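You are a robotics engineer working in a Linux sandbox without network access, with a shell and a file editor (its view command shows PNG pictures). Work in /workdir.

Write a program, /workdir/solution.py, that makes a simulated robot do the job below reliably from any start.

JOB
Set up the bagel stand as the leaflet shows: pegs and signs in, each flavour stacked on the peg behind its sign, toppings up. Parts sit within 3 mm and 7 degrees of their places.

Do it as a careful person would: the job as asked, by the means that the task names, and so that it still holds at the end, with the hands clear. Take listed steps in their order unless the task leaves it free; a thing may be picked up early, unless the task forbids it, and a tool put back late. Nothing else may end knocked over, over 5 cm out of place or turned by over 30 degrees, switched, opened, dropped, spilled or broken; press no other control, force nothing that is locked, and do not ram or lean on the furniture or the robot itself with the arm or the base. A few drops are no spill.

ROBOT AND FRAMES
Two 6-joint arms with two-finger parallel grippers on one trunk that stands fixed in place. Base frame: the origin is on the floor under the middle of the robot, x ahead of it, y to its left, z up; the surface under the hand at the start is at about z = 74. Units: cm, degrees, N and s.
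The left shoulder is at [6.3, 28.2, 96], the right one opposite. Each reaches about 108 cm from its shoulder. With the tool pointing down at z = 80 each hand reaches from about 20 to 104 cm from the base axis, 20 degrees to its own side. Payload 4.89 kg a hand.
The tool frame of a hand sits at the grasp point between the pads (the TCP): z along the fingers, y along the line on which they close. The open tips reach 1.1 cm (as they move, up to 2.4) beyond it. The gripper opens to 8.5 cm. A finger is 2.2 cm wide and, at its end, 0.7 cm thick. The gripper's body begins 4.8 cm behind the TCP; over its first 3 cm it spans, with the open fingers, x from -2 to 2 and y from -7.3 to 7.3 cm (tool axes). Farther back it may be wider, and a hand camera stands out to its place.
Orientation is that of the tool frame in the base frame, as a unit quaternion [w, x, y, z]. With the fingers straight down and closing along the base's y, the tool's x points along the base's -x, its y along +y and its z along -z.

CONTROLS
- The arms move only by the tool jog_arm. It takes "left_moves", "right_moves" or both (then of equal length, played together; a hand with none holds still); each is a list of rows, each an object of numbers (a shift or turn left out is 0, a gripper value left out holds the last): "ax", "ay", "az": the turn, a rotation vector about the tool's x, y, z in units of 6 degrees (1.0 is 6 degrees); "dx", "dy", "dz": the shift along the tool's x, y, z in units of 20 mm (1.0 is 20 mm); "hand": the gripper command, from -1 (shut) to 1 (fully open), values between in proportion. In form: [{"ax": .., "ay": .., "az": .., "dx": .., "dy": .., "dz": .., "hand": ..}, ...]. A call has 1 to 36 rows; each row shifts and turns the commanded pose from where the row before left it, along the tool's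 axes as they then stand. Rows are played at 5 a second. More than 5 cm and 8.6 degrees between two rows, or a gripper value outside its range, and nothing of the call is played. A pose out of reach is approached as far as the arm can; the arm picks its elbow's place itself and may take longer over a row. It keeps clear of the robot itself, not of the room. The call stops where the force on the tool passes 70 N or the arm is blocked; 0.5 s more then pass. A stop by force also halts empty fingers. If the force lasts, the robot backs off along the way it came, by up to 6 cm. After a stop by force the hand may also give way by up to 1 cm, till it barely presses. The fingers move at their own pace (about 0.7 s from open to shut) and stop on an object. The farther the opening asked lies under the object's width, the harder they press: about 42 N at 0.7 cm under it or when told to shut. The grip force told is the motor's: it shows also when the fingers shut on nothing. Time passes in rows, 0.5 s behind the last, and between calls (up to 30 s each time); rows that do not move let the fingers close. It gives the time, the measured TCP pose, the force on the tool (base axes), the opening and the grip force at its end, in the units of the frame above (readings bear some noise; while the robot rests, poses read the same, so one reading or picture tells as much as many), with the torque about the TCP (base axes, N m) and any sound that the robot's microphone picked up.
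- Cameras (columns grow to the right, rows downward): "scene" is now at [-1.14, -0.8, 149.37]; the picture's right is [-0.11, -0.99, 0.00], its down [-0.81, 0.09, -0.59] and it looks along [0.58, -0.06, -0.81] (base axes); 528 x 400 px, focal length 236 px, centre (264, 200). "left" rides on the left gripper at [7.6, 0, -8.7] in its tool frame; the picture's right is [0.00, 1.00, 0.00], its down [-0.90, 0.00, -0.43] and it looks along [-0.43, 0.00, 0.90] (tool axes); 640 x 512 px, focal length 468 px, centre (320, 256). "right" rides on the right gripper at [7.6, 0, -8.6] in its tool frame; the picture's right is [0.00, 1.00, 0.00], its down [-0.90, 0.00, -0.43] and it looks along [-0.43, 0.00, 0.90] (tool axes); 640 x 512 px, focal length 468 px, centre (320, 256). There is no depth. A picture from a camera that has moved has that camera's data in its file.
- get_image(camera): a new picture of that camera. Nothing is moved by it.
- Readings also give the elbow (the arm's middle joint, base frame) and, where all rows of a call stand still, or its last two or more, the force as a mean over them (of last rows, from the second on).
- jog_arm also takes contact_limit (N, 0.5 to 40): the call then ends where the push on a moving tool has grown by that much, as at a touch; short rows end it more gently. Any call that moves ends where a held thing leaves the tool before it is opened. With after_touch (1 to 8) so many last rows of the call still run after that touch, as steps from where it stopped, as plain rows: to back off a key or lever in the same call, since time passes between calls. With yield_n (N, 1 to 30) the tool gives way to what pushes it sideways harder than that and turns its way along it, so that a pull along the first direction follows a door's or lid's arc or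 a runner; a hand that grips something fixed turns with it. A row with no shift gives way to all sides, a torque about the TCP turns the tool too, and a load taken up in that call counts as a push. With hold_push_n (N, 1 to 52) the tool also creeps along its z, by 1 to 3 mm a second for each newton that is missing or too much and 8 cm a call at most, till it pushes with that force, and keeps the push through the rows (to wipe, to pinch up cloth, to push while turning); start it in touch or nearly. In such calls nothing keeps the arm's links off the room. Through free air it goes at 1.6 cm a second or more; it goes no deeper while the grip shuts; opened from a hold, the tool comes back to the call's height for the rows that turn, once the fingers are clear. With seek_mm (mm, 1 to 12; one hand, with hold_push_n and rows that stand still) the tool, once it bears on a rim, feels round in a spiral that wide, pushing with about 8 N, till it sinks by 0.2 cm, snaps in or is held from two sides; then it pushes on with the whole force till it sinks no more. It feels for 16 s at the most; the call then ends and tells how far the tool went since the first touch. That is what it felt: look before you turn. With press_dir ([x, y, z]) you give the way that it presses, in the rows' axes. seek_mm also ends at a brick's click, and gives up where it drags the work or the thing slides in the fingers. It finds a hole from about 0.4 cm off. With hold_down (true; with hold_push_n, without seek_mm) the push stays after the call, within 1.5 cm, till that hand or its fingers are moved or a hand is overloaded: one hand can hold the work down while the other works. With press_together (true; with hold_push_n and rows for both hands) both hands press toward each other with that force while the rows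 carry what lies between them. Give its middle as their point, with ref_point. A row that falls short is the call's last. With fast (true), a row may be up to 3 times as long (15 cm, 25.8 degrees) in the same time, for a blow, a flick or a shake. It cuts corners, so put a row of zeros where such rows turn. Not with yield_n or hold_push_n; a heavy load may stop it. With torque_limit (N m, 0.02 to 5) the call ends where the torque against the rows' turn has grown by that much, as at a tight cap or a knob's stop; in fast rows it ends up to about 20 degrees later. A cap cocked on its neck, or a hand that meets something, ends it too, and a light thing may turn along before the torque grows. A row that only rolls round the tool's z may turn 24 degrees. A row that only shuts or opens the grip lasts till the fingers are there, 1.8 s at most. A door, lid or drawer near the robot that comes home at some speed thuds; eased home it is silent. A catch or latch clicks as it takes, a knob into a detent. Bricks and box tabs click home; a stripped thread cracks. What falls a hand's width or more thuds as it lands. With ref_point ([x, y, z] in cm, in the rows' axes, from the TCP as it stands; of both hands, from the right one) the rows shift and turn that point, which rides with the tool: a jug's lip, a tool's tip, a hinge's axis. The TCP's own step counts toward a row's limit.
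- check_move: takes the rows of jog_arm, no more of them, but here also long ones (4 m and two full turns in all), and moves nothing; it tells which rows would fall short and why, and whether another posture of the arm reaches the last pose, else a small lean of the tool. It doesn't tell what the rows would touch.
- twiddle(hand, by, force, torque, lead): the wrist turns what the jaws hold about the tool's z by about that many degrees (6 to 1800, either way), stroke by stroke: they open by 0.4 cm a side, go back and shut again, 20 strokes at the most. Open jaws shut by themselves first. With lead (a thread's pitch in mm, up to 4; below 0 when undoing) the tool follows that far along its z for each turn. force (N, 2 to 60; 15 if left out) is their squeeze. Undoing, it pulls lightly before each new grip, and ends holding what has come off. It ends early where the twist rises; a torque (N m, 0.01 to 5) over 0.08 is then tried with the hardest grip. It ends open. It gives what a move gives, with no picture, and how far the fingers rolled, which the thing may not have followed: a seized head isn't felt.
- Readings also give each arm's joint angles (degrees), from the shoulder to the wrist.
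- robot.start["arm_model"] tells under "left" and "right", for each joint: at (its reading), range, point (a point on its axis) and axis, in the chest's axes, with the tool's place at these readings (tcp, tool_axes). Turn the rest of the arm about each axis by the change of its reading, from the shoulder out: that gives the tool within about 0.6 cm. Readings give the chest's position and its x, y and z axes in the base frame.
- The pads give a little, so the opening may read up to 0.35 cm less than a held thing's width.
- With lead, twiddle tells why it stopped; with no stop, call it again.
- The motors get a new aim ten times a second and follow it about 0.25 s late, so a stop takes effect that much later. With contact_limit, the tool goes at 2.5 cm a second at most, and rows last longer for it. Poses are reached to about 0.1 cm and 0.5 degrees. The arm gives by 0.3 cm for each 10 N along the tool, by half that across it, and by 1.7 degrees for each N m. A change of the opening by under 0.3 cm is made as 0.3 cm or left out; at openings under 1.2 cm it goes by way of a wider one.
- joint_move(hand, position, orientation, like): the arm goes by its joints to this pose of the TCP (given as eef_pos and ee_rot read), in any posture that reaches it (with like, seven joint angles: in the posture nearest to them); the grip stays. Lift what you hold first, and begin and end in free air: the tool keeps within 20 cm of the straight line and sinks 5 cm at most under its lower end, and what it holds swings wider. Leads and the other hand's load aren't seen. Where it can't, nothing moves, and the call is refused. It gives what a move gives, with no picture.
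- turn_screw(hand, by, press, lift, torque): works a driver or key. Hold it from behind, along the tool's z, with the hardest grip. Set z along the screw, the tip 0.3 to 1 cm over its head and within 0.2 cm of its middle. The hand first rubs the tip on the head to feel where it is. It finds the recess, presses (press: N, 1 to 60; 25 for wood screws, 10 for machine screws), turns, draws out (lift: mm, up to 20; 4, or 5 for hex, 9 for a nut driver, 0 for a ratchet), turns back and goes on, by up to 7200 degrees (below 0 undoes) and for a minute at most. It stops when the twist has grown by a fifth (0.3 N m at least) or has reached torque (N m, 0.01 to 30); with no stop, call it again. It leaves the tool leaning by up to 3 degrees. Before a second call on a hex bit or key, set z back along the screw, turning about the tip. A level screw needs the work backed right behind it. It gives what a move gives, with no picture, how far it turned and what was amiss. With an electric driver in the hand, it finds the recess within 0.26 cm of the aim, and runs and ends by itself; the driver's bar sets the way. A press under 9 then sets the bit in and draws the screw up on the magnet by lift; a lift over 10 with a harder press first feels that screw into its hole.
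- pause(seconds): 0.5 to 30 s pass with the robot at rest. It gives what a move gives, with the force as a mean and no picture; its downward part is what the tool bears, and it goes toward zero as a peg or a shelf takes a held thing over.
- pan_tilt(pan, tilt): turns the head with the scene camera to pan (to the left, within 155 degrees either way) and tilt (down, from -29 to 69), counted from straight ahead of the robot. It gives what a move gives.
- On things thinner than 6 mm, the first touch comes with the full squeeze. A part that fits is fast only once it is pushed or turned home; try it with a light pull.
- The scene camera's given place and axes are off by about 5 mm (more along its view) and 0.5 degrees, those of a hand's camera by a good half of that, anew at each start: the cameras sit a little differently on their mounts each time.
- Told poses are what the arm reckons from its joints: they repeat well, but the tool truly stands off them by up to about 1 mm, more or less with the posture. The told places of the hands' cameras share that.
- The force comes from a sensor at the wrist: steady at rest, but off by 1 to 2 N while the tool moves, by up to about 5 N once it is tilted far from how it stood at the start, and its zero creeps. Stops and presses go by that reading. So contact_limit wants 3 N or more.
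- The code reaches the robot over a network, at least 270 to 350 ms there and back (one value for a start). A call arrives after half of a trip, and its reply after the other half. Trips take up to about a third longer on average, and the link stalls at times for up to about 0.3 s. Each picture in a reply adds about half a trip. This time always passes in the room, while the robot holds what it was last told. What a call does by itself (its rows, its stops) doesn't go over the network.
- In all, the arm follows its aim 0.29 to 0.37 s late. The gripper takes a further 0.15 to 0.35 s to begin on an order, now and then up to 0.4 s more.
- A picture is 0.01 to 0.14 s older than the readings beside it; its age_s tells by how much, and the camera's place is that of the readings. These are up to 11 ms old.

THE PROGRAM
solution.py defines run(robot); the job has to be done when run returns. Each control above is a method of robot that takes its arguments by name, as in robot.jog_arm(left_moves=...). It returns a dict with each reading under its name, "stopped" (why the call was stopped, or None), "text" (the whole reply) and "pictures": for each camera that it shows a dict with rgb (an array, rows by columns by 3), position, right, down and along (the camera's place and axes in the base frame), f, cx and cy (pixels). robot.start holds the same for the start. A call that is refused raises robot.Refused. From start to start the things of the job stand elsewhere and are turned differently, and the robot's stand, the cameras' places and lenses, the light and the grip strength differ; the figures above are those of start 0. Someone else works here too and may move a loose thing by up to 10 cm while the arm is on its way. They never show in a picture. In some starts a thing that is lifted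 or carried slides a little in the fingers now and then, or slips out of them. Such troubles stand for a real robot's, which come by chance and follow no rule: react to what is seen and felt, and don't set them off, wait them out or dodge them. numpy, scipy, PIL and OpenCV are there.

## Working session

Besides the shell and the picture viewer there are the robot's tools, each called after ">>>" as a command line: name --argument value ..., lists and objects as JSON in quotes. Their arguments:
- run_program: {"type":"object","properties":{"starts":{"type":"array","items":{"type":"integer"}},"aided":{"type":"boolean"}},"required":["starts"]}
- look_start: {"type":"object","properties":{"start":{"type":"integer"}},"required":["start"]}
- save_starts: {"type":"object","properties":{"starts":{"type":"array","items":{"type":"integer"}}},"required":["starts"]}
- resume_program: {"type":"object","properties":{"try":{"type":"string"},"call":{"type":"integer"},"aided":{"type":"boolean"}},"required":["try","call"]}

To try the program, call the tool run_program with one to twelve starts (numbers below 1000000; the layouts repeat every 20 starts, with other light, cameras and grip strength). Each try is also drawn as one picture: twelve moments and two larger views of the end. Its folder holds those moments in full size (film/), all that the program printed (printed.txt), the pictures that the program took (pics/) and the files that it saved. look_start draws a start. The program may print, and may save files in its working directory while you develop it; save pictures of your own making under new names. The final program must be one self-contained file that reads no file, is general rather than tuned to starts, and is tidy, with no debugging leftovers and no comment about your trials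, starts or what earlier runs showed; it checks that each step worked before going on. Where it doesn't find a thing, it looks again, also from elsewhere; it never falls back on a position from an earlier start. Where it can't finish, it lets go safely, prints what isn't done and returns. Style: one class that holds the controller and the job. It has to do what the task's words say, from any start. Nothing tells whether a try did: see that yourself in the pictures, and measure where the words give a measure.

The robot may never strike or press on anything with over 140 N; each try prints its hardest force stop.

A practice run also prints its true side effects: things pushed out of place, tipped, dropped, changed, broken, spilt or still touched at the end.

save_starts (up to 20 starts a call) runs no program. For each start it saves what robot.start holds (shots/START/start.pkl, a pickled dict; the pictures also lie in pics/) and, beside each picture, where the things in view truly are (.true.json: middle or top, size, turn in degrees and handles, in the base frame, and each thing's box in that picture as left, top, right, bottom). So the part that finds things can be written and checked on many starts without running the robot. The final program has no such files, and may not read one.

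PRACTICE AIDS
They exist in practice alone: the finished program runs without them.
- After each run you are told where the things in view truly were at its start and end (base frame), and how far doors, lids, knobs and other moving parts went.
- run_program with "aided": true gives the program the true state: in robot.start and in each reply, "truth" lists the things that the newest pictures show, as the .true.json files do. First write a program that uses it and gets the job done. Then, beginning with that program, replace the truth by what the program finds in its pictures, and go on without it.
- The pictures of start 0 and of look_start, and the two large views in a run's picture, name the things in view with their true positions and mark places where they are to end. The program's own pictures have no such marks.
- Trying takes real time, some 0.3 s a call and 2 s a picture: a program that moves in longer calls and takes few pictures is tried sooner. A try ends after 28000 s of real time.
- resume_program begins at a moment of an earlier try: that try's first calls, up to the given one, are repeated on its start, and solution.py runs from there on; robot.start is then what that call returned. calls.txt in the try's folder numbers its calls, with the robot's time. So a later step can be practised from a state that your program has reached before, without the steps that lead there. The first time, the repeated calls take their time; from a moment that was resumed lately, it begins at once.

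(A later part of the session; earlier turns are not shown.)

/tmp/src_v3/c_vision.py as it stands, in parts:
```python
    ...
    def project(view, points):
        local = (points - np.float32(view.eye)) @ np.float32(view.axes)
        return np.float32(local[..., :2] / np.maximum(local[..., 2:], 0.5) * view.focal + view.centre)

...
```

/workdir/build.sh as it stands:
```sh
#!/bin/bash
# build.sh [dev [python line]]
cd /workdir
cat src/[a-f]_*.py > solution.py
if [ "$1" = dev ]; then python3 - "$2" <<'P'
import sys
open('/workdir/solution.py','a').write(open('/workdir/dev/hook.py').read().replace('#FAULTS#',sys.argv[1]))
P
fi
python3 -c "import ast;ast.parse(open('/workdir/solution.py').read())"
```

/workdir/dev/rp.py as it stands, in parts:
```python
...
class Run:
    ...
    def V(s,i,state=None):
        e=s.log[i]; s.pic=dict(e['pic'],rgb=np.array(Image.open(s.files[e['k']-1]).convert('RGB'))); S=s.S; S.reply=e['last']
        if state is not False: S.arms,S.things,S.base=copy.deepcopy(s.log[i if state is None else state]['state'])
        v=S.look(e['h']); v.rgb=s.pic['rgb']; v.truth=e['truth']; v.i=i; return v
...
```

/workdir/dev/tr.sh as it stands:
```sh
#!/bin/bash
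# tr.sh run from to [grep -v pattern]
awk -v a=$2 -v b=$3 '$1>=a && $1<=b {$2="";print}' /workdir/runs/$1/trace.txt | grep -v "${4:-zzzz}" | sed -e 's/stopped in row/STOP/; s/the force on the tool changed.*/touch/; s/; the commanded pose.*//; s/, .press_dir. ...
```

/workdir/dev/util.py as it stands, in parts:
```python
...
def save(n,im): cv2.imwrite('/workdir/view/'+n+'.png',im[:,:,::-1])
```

View /workdir/runs/034_start232/film.png

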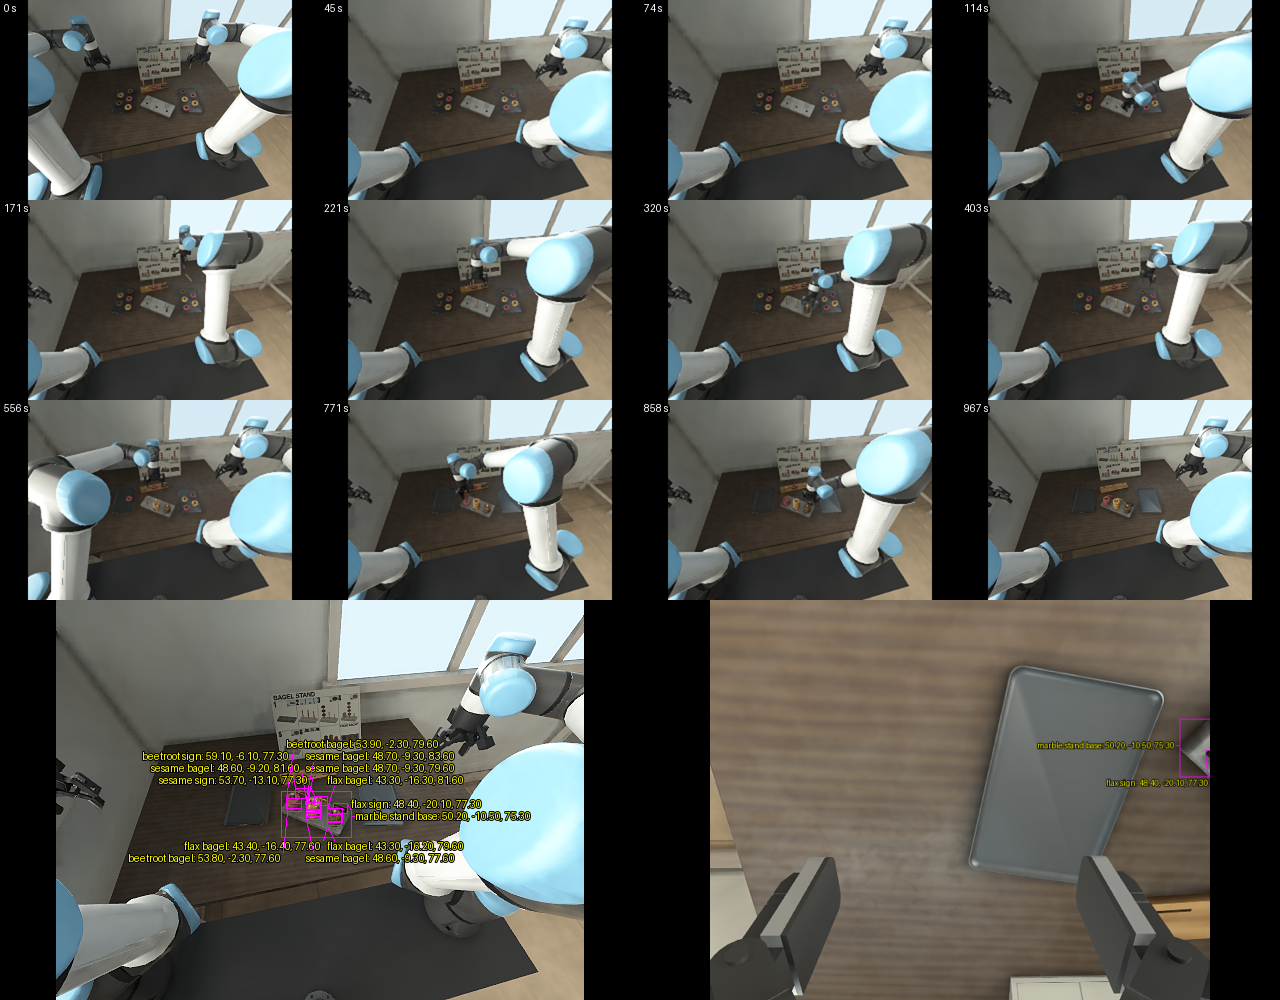

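```bash
cd /workdir; W=170 dev/tr.sh 034_start224 36 100 racked | head -130; grep -n "\] w [45]\.[0-9]* [3-9]\.[0-9] " -B8 runs/034_start228/trace.txt | cut -c1-150 | head -30
```

```text
36  plan left 1.06 seat [ 74.35 13.09 81.74 0. 0. -0. -19.07] [ 37.81 3.26 82.14 -0. 0. 0. -23. ]
37  jog l 10 [74.38 12.95 93.09] w 3.0 0.0 F [0.6 0.8 0. ]
38  look 16 left approach
38  match short peg approach 0.75 moved [0. 0.01 0. ] [ 0. -0. -0.] err [ 0.05 0. -0. ] tilt 0
39  jog l 4 [74.37 12.95 87.05] w 3.0 0.0 F [ 0.1 0.6 -0.2]
40  look 17 left approach
40  match short peg approach 0.75 moved [-0.09 0.02 -0. ] [ 0. -0. -0.] err [-0.04 0.03 -0. ] tilt 0
41  jog l 11 [74.22 13.01 81.78] w 3.0 0.0 F [ 0.5 0.1 -0.1] {'contact_limit': 5}
42  look 18 left approach
42  match short peg approach 0.70 moved [-0.02 -0.01 -0. ] [ 0. -0. -0.] err [-0.06 0.02 -0. ] tilt 0
43  jog l 5 [74.22 13. 81.78] w 1.2 31.9 F [0.5 0.1 0.5]
44  jog l 4 [74.28 12.99 84.39] w 1.2 32.9 F [0.7 0.4 0.6]
45  jog l 23 [37.71 3.22 85.33] w 0.0 24.6 F [0.3 0.2 0.5] STOP 21 (left hand): the held thing left the tool
45  PRINT short peg: the short peg slipped out
46  jog l 5 [37.7 3.21 85.33] w 2.69 0.1 F [0. 0.4 0.4]
47  jog l 2 [37.7 3.19 87.3 ] w 2.69 0.1 F [-0.7 -0.2 -0.1]
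48  jog l 2 [37.72 3.18 93.28] w 2.69 0.0 F [0.5 0.4 0.1]
49  jog l 20 [39.16 -3.4 93.22] w 8.51 0.0 F [0.5 0.1 0.4]
50  look 19 left view<front_views<verify
50  match base check_base 0.96 moved [ 0.02 -0.08 -0. ] [-0. -0. -0.1] err [ 0.01 -0.08 -0. ] tilt 0
51  jog l 10 [33.69 -2.11 93.19] w 8.51 0.1 F [1. 0. 0.6]
52  look 20 left view<front_views<verify
52  match base check_base 0.92 moved [-0.03 -0.03 -0. ] [ 0. 0. -0.] err [-0.02 -0.11 -0. ] tilt 0
52  match short peg occupant 0.10 moved [0.08 0.04 0. ] [ 0.2 -0.1 0. ] err [-0.22 -3.39 2.4 ] tilt 90
53  jog l 16 [ 36.78 3.98 106.93] w 8.51 0.1 F [0.4 0.5 1.2]
54  look 21 left view<sightings<search
54  detect rack [21] 0.41 [40. 38.4 74.9] 0.39 [36.2 38. 74.9] 0.38 [64.6 32.4 74.9]
54  detect tray [21] 0.87 [49.4 30. 74.6] 0.81 [46. 35.4 74.6] 0.67 [10.6 4.6 74.6]
54  detect short peg [21] 0.98 [38.1 6.6 77.5] 0.97 [38. 6.6 78.1] 0.97 [38.1 6.7 77.7]
55  jog l 14 [41.04 12.97 93.15] w 8.51 0.1 F [-0.5 0.1 0.1]
56  look 22 left view<inspect<search
57  jog l 14 [32.91 10.01 93.44] w 8.51 0.1 F [-0.1 -0.2 0.3]
58  look 23 left view<inspect<search
59  jog l 7 [39.91 5.26 94.48] w 8.51 0.1 F [0.9 1. 0.5]
60  look 24 left view<inspect<search
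61  jog l 15 [33.19 1.36 93.13] w 8.51 0.0 F [ 0.2 -0.1 0.3]
62  look 25 left view<inspect<search
62  match rack inspect 0.06 moved [ 0.13 -0.01 0. ] [-0. 0. 0.2]
62  detect short peg [22, 23, 24, 25] 0.99 [38.1 6.7 77.2] 0.99 [38.1 6.7 77.2] 0.99 [38.1 6.7 77.2]
62  match short peg inspect 0.99 moved [ 0. -0. -0.01] [-0.1 0. -0.1] err [ 0.03 0.05 -0.03] tilt 90
62  match short peg inspect 0.99 moved [ 0. 0. -0.] [ 0. -0. 0.] err [ 0.03 0.05 -0.03] tilt 90
62  match short peg looks_right 0.99 moved [ 0. -0. -0.] [-0. 0. 0.] err [ 0.03 0.05 -0.03] tilt 90
62  match long peg looks_right 0.74 moved [-0. 0. 0.01] [ 0.1 -0. 0.1] err [-34.94 12.55 -3.01] tilt 0
62  match long peg looks_right 0.76 moved [-0. -0. 0.01] [-0.2 0. -0. ] err [-35. 10.55 -3.02] tilt 0
62  match short peg level 0.99 moved [-0.01 0. -0. ] [ 0. -0. -0.] err [ 0.03 0.06 -0. ] tilt 90
62  inspect short peg [38.09 6.65 77.53] -> (array([38.13, 6.66, 77.2 ]), array([-1., 0., -0.]), 'err [ 0.03 0.06 -0. ] tilt 90')
62  ATTEMPT short peg [-8.8 2. 4.3]
63  plan left 5.49 seat [ 38.72 9.82 79.09 -29.94 14.41 0. -87.51] [ 37.88 1.21 82.78 59.96 2.31 -0. -87.8 ]
64  jog l 22 [41.43 15.23 88.6 ] w 3.0 0.2 F [-1.7 0.6 -0.4]
65  look 26 left approach
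65  match short peg approach 0.97 moved [ 0.01 0.03 -0. ] [ 0. -0. -0.] err [ 0.03 0.08 -0. ] tilt 90
66  jog l 3 [40.02 12.32 83.54] w 3.0 0.0 F [-1.5 0.8 -0.3]
67  look 27 left approach
67  match short peg approach 0.97 moved [-0.03 -0.02 -0. ] [ 0. -0. 0.2] err [ 0. 0.07 -0. ] tilt 90
68  jog l 11 [38.71 9.72 79.1 ] w 3.0 0.0 F [-1.4 0.6 0.3] {'contact_limit': 5}
69  look 28 left approach
69  match short peg approach 0.95 moved [-0. -0.06 -0. ] [ 0. -0. -0.2] err [-0. 0. -0.] tilt 90
70  jog l 5 [38.71 9.72 79.09] w 1.2 32.9 F [-1.2 0.6 0.6]
71  jog l 4 [38.68 9.74 81.66] w 1.2 32.4 F [-1.7 0.5 -0.5]
72  jog l 25 [37.91 1.07 85.44] w 1.2 32.3 F [ 1.9 -0.4 1.3]
73  look 29 left insert
73  match base check_base 0.16 moved [ 0.09 0.15 -0. ] [-0. -0. 0.] err [ 0.08 0.04 -0. ] tilt 0
73  match base check_base 1.00 moved [-0. -0.04 -0. ] [-0. 0. -0.] err [-0.02 -0.14 -0. ] tilt 0
73  match short peg check_hold 0.30 moved [-0.01 -0. -0.22] [ 0. -0. 0.] err [-0.05 0.05 -0.2 ] tilt 179
74  jog l 9 [37.86 1.08 82.83] w 1.2 33.0 F [1.3 0.5 2.9] {'contact_limit': 16}
75  jog l 5 [37.86 1.08 82.76] w 3.05 0.1 F [ 1.4 -0.1 1.1]
76  jog l 2 [37.9 -0.62 83.81] w 3.05 0.1 F [1.1 0.6 0.7]
77  jog l 2 [38.19 -5.82 86.77] w 3.05 0.0 F [ 1.5 -0.3 1.6]
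78  look 30 left verify
79  jog l 29 [39.2 -3.54 93.24] w 8.51 0.0 F [0.8 0.8 0. ]
80  look 31 left view<front_views<verify
80  match base check_base 0.97 moved [ 0.01 0.02 -0. ] [-0. -0. -0.] err [-0.01 -0.09 -0. ] tilt 0
80  match short peg occupant 0.97 moved [ 0.01 -0.01 -0.08] [ 0.1 0.1 -0. ] err [ 0.02 -0.03 -0.08] tilt 180
80  ATTEMPT long peg [0. 2. 5.3]
81  plan left 1.19 seat [ 73.02 -4.86 83.74 0. 0. -0. -34.07] [ 46.6 2.71 84.14 -0. 0. 0. -33.08]
82  jog l 22 [73.03 -5.05 94.97] w 3.0 0.0 F [-0.1 0.6 0.4]
83  look 32 left approach
83  match long peg approach 0.86 moved [ 0.01 0.05 -0. ] [ 0. -0. 0.] err [-0.07 0.08 -0. ] tilt 0
84  jog l 3 [73.05 -4.97 89.04] w 3.0 0.1 F [0.2 0.1 0.3]
85  look 33 left approach
85  match long peg approach 0.92 moved [-0.03 -0.01 -0. ] [ 0. -0. 0.] err [-0.1 0.08 -0. ] tilt 0
86  jog l 11 [73.06 -4.97 83.74] w 3.0 0.1 F [0.2 0.4 0.2] {'contact_limit': 5}
87  look 34 left approach
87  match long peg approach 0.92 moved [-0.01 -0.01 -0. ] [ 0. -0. -0.] err [-0.11 0.06 -0. ] tilt 0
88  jog l 5 [73.05 -4.97 83.73] w 1.2 32.7 F [0.2 0.3 0.4]
89  jog l 4 [73.03 -4.96 86.39] w 1.2 33.2 F [ 0.3 0.5 -0.1]
90  jog l 20 [46.67 2.64 86.57] w 1.2 32.7 F [-0.1 0.3 0.3]
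91  look 35 left insert
91  match base check_base 0.86 moved [ 0.02 0.08 -0. ] [-0. -0. -0.] err [ 0. -0. -0.] tilt 0
91  match long peg check_hold 0.98 moved [-0. -0.01 0.06] [-0. 0. 0.] err [-0.07 0.02 0.1 ] tilt 0
92  jog l 9 [46.64 2.61 84.15] w 1.2 32.8 F [-0.6 0.4 4.3] {'contact_limit': 16}
93  jog l 5 [46.63 2.6 83.94] w 3.05 0.1 F [-0.4 0. 1.2]
94  jog l 3 [46.65 2.61 86.01] w 3.05 0.2 F [-0.8 0. 0.1]
95  jog l 2 [46.66 2.61 91.98] w 3.05 0.1 F [-0.6 0.5 0.4]
96  look 36 left verify
97  jog l 22 [48.67 -3.7 94.19] w 8.51 0.1 F [0.2 0.7 0.4]
98  look 37 left view<front_views<verify
98  match base check_base 0.96 moved [-0.01 -0.06 -0. ] [-0. 0. 0.] err [-0.01 -0.06 -0. ] tilt 0
98  match long peg occupant 0.97 moved [ 0.03 0.07 -0.11] [ 0. 0.2 -0. ] err [ 0.03 0.01 -0.11] tilt 0
98  ATTEMPT short peg [8.8 2. 4.3]
99  plan left 1.22 seat [ 73.72 4.11 81.74 0. -0. 0. -19.07] [ 55.39 2.26 82.14 -0. 0. 0. -23.08]
100  jog l 20 [73.73 4. 93.03] w 3.05 0.0 F [-0.2 0.9 0.1]
590- 401  822.5     match sesame sign approach 1.00 moved [-0.05 -0.06  0.  ] [ 0.   0.  -0.1] err [-0.06 -0.02  0.  ] tilt 0
591- 402  824.6     jog l 3 [81.77  9.32 82.18] w 6.72 0.0 F [0.1 0.1 0.7]   
592- 403  824.6   look 104 left approach<attempt<fill
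593- 403  824.6     match sesame sign approach 1.00 moved [ 0.01 -0.    0.  ] [ 0.   0.  -0.1] err [-0.05 -0.02  0.  ] tilt 0
594- 404  827.5     jog l 7 [81.75  9.32 78.95] w 6.72 0.0 F [0.3 0.4 1.1] {'contact_limit': 5}  
595- 405  827.5   look 105 left approach<attempt<fill
596- 405  827.5     match sesame sign approach 1.00 moved [-0.05  0.01 -0.  ] [ 0.  -0.  -0.2] err [-0.1  -0.02  0.  ] tilt 0
597- 406  830.3     jog l 5 [81.75  9.32 78.97] w 5.59 15.5 F [0.2 0.2 1.1]   
598: 407  832.1     jog l 4 [81.82  9.33 81.56] w 5.59 5.1 F [0.5 0.2 0.4]   
```

```bash
cd /workdir; ls runs/034_start224/pics | sed -n 40,64p; cat dev/rp.py | head -60
```

```text
049_left.png
051_left.json
051_left.png
054_left.json
054_left.png
064_left.json
064_left.png
066_left.json
066_left.png
069_left.json
069_left.png
071_left.json
071_left.png
074_left.json
074_left.png
076_left.json
076_left.png
079_left.json
079_left.png
083_left.json
083_left.png
085_left.json
085_left.png
087_left.json
087_left.png
from vt import *
import glob,copy
from PIL import Image
class Run:
    Refused=KeyboardInterrupt
    def __init__(s,name):
        s.d=f'/workdir/runs/{name}'; s.name=name; s.log=pickle.load(open(s.d+'/log.pkl','rb'))
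        s.files=sorted((f for f in glob.glob(s.d+'/pics/*.png') if not os.path.basename(f).startswith('000_')),key=lambda f:int(os.path.basename(f).split('_')[0]))
        s.start=s.log[0]['last']; s.S=BagelStand(s)
    def get_image(s,camera): return {'pictures':{camera:s.pic}}
    def V(s,i,state=None):
        e=s.log[i]; s.pic=dict(e['pic'],rgb=np.array(Image.open(s.files[e['k']-1]).convert('RGB'))); S=s.S; S.reply=e['last']
        if state is not False: S.arms,S.things,S.base=copy.deepcopy(s.log[i if state is None else state]['state'])
        v=S.look(e['h']); v.rgb=s.pic['rgb']; v.truth=e['truth']; v.i=i; return v
    def tagged(s,tag): return [i for i,e in enumerate(s.log) if e['tag'].startswith(tag)]
def runs(*pats): return [Run(os.path.basename(d)) for p in pats for d in sorted(glob.glob(f'/workdir/runs/{p}*')) if os.path.exists(d+'/trace.txt')]
def true(v,kind,p):
    c=[t for t in v.truth or [] if t['name'].endswith(kind)]
    return min(c,key=lambda t:np.linalg.norm(p-t['centre'])) if c else None
if __name__=='__main__':
    ims=[]
    for a in sys.argv[2:]:
        r,idx=a.split(':'); R=Run(r)
        for i in map(int,idx.split(',')):
            v=R.V(i); S=R.S; it=[(t.kind,t.pose) for t in S.parts()]
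            for h,a in S.arms.items():
                if a.load: it.append((a.load.kind,S.chain(S.pose(h),a.load.hold)))
            ims.append(draw(S,v,it if os.environ.get('D','1')=='1' else []))
    sheet(ims,float(sys.argv[1]))
```

```bash
cd /workdir/dev; D=0 python3 rp.py 1 034_start224:23,24,26,27
```

```text
(no output)
```

View /workdir/view/s.png

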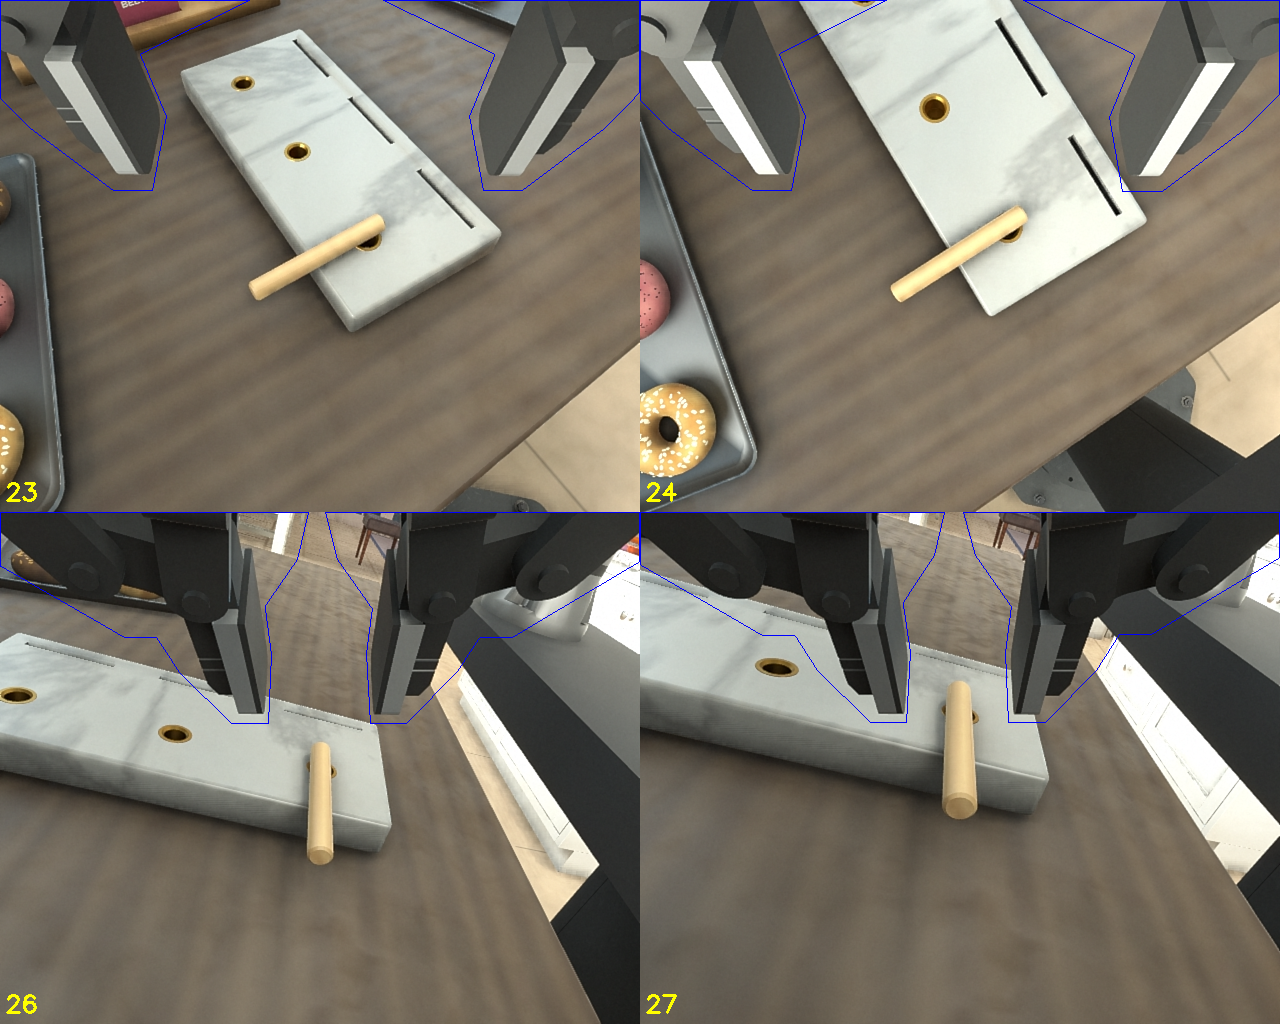

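```bash
cd /workdir/dev; python3 - <<'P'
from rp import *
R=Run('034_start224'); ims=[]
for i,box in ((22,None),(23,(235,195,405,315)),(24,(235,195,405,315)),(25,None)):
    v=R.V(i); p=R.S.project(v,np.array([[38.13,6.66,77.2]]))[0].astype(int)
    ims.append(cv2.resize(v.rgb[p[1]-85:p[1]+85,p[0]-95:p[0]+95],None,fx=3.4,fy=3.4,interpolation=cv2.INTER_CUBIC))
Image.fromarray(np.vstack([np.hstack(ims[:2]),np.hstack(ims[2:])])).save('/workdir/view/z.png')
P
```

```text
(no output)
```

View /workdir/view/z.png

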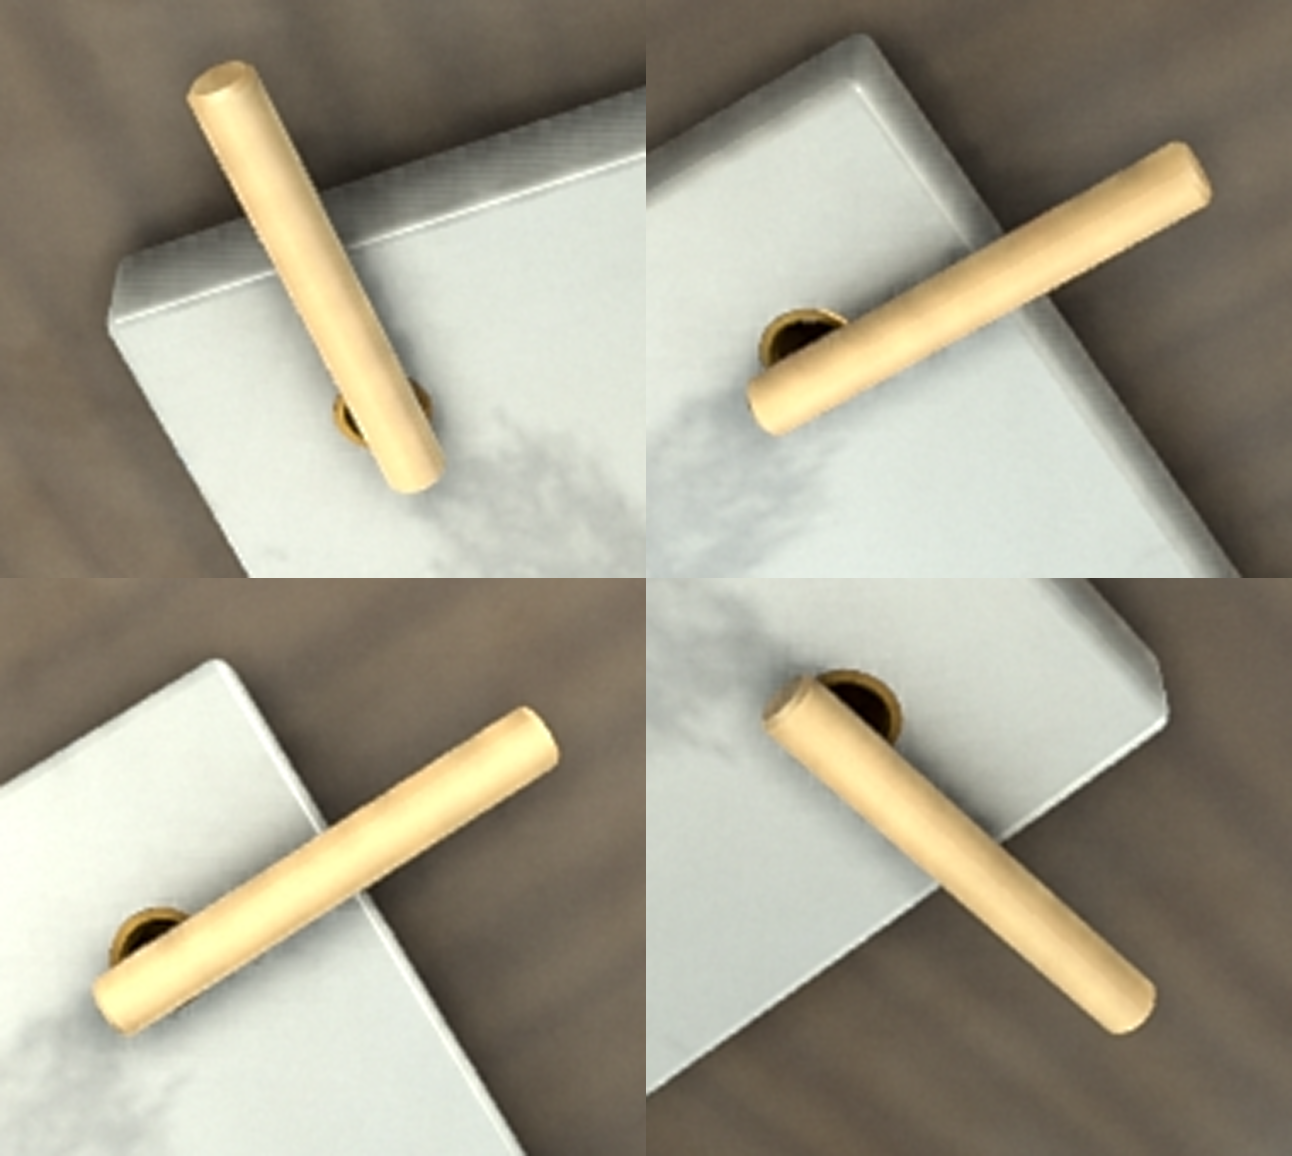

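```bash
cd /workdir; ./build.sh; cp solution.py /tmp/solution_v4.py; rm -rf /tmp/src_v4; cp -r src /tmp/src_v4; tail -5 solution.py; awk 'length>120' solution.py | wc -l; grep -n "open(\|truth\|pickle" solution.py
```

```text
        print('Not in place: ' + ', '.join(missing) if missing else 'The bagel stand is set up.')


def run(robot):
    BagelStand(robot).work()
0
```

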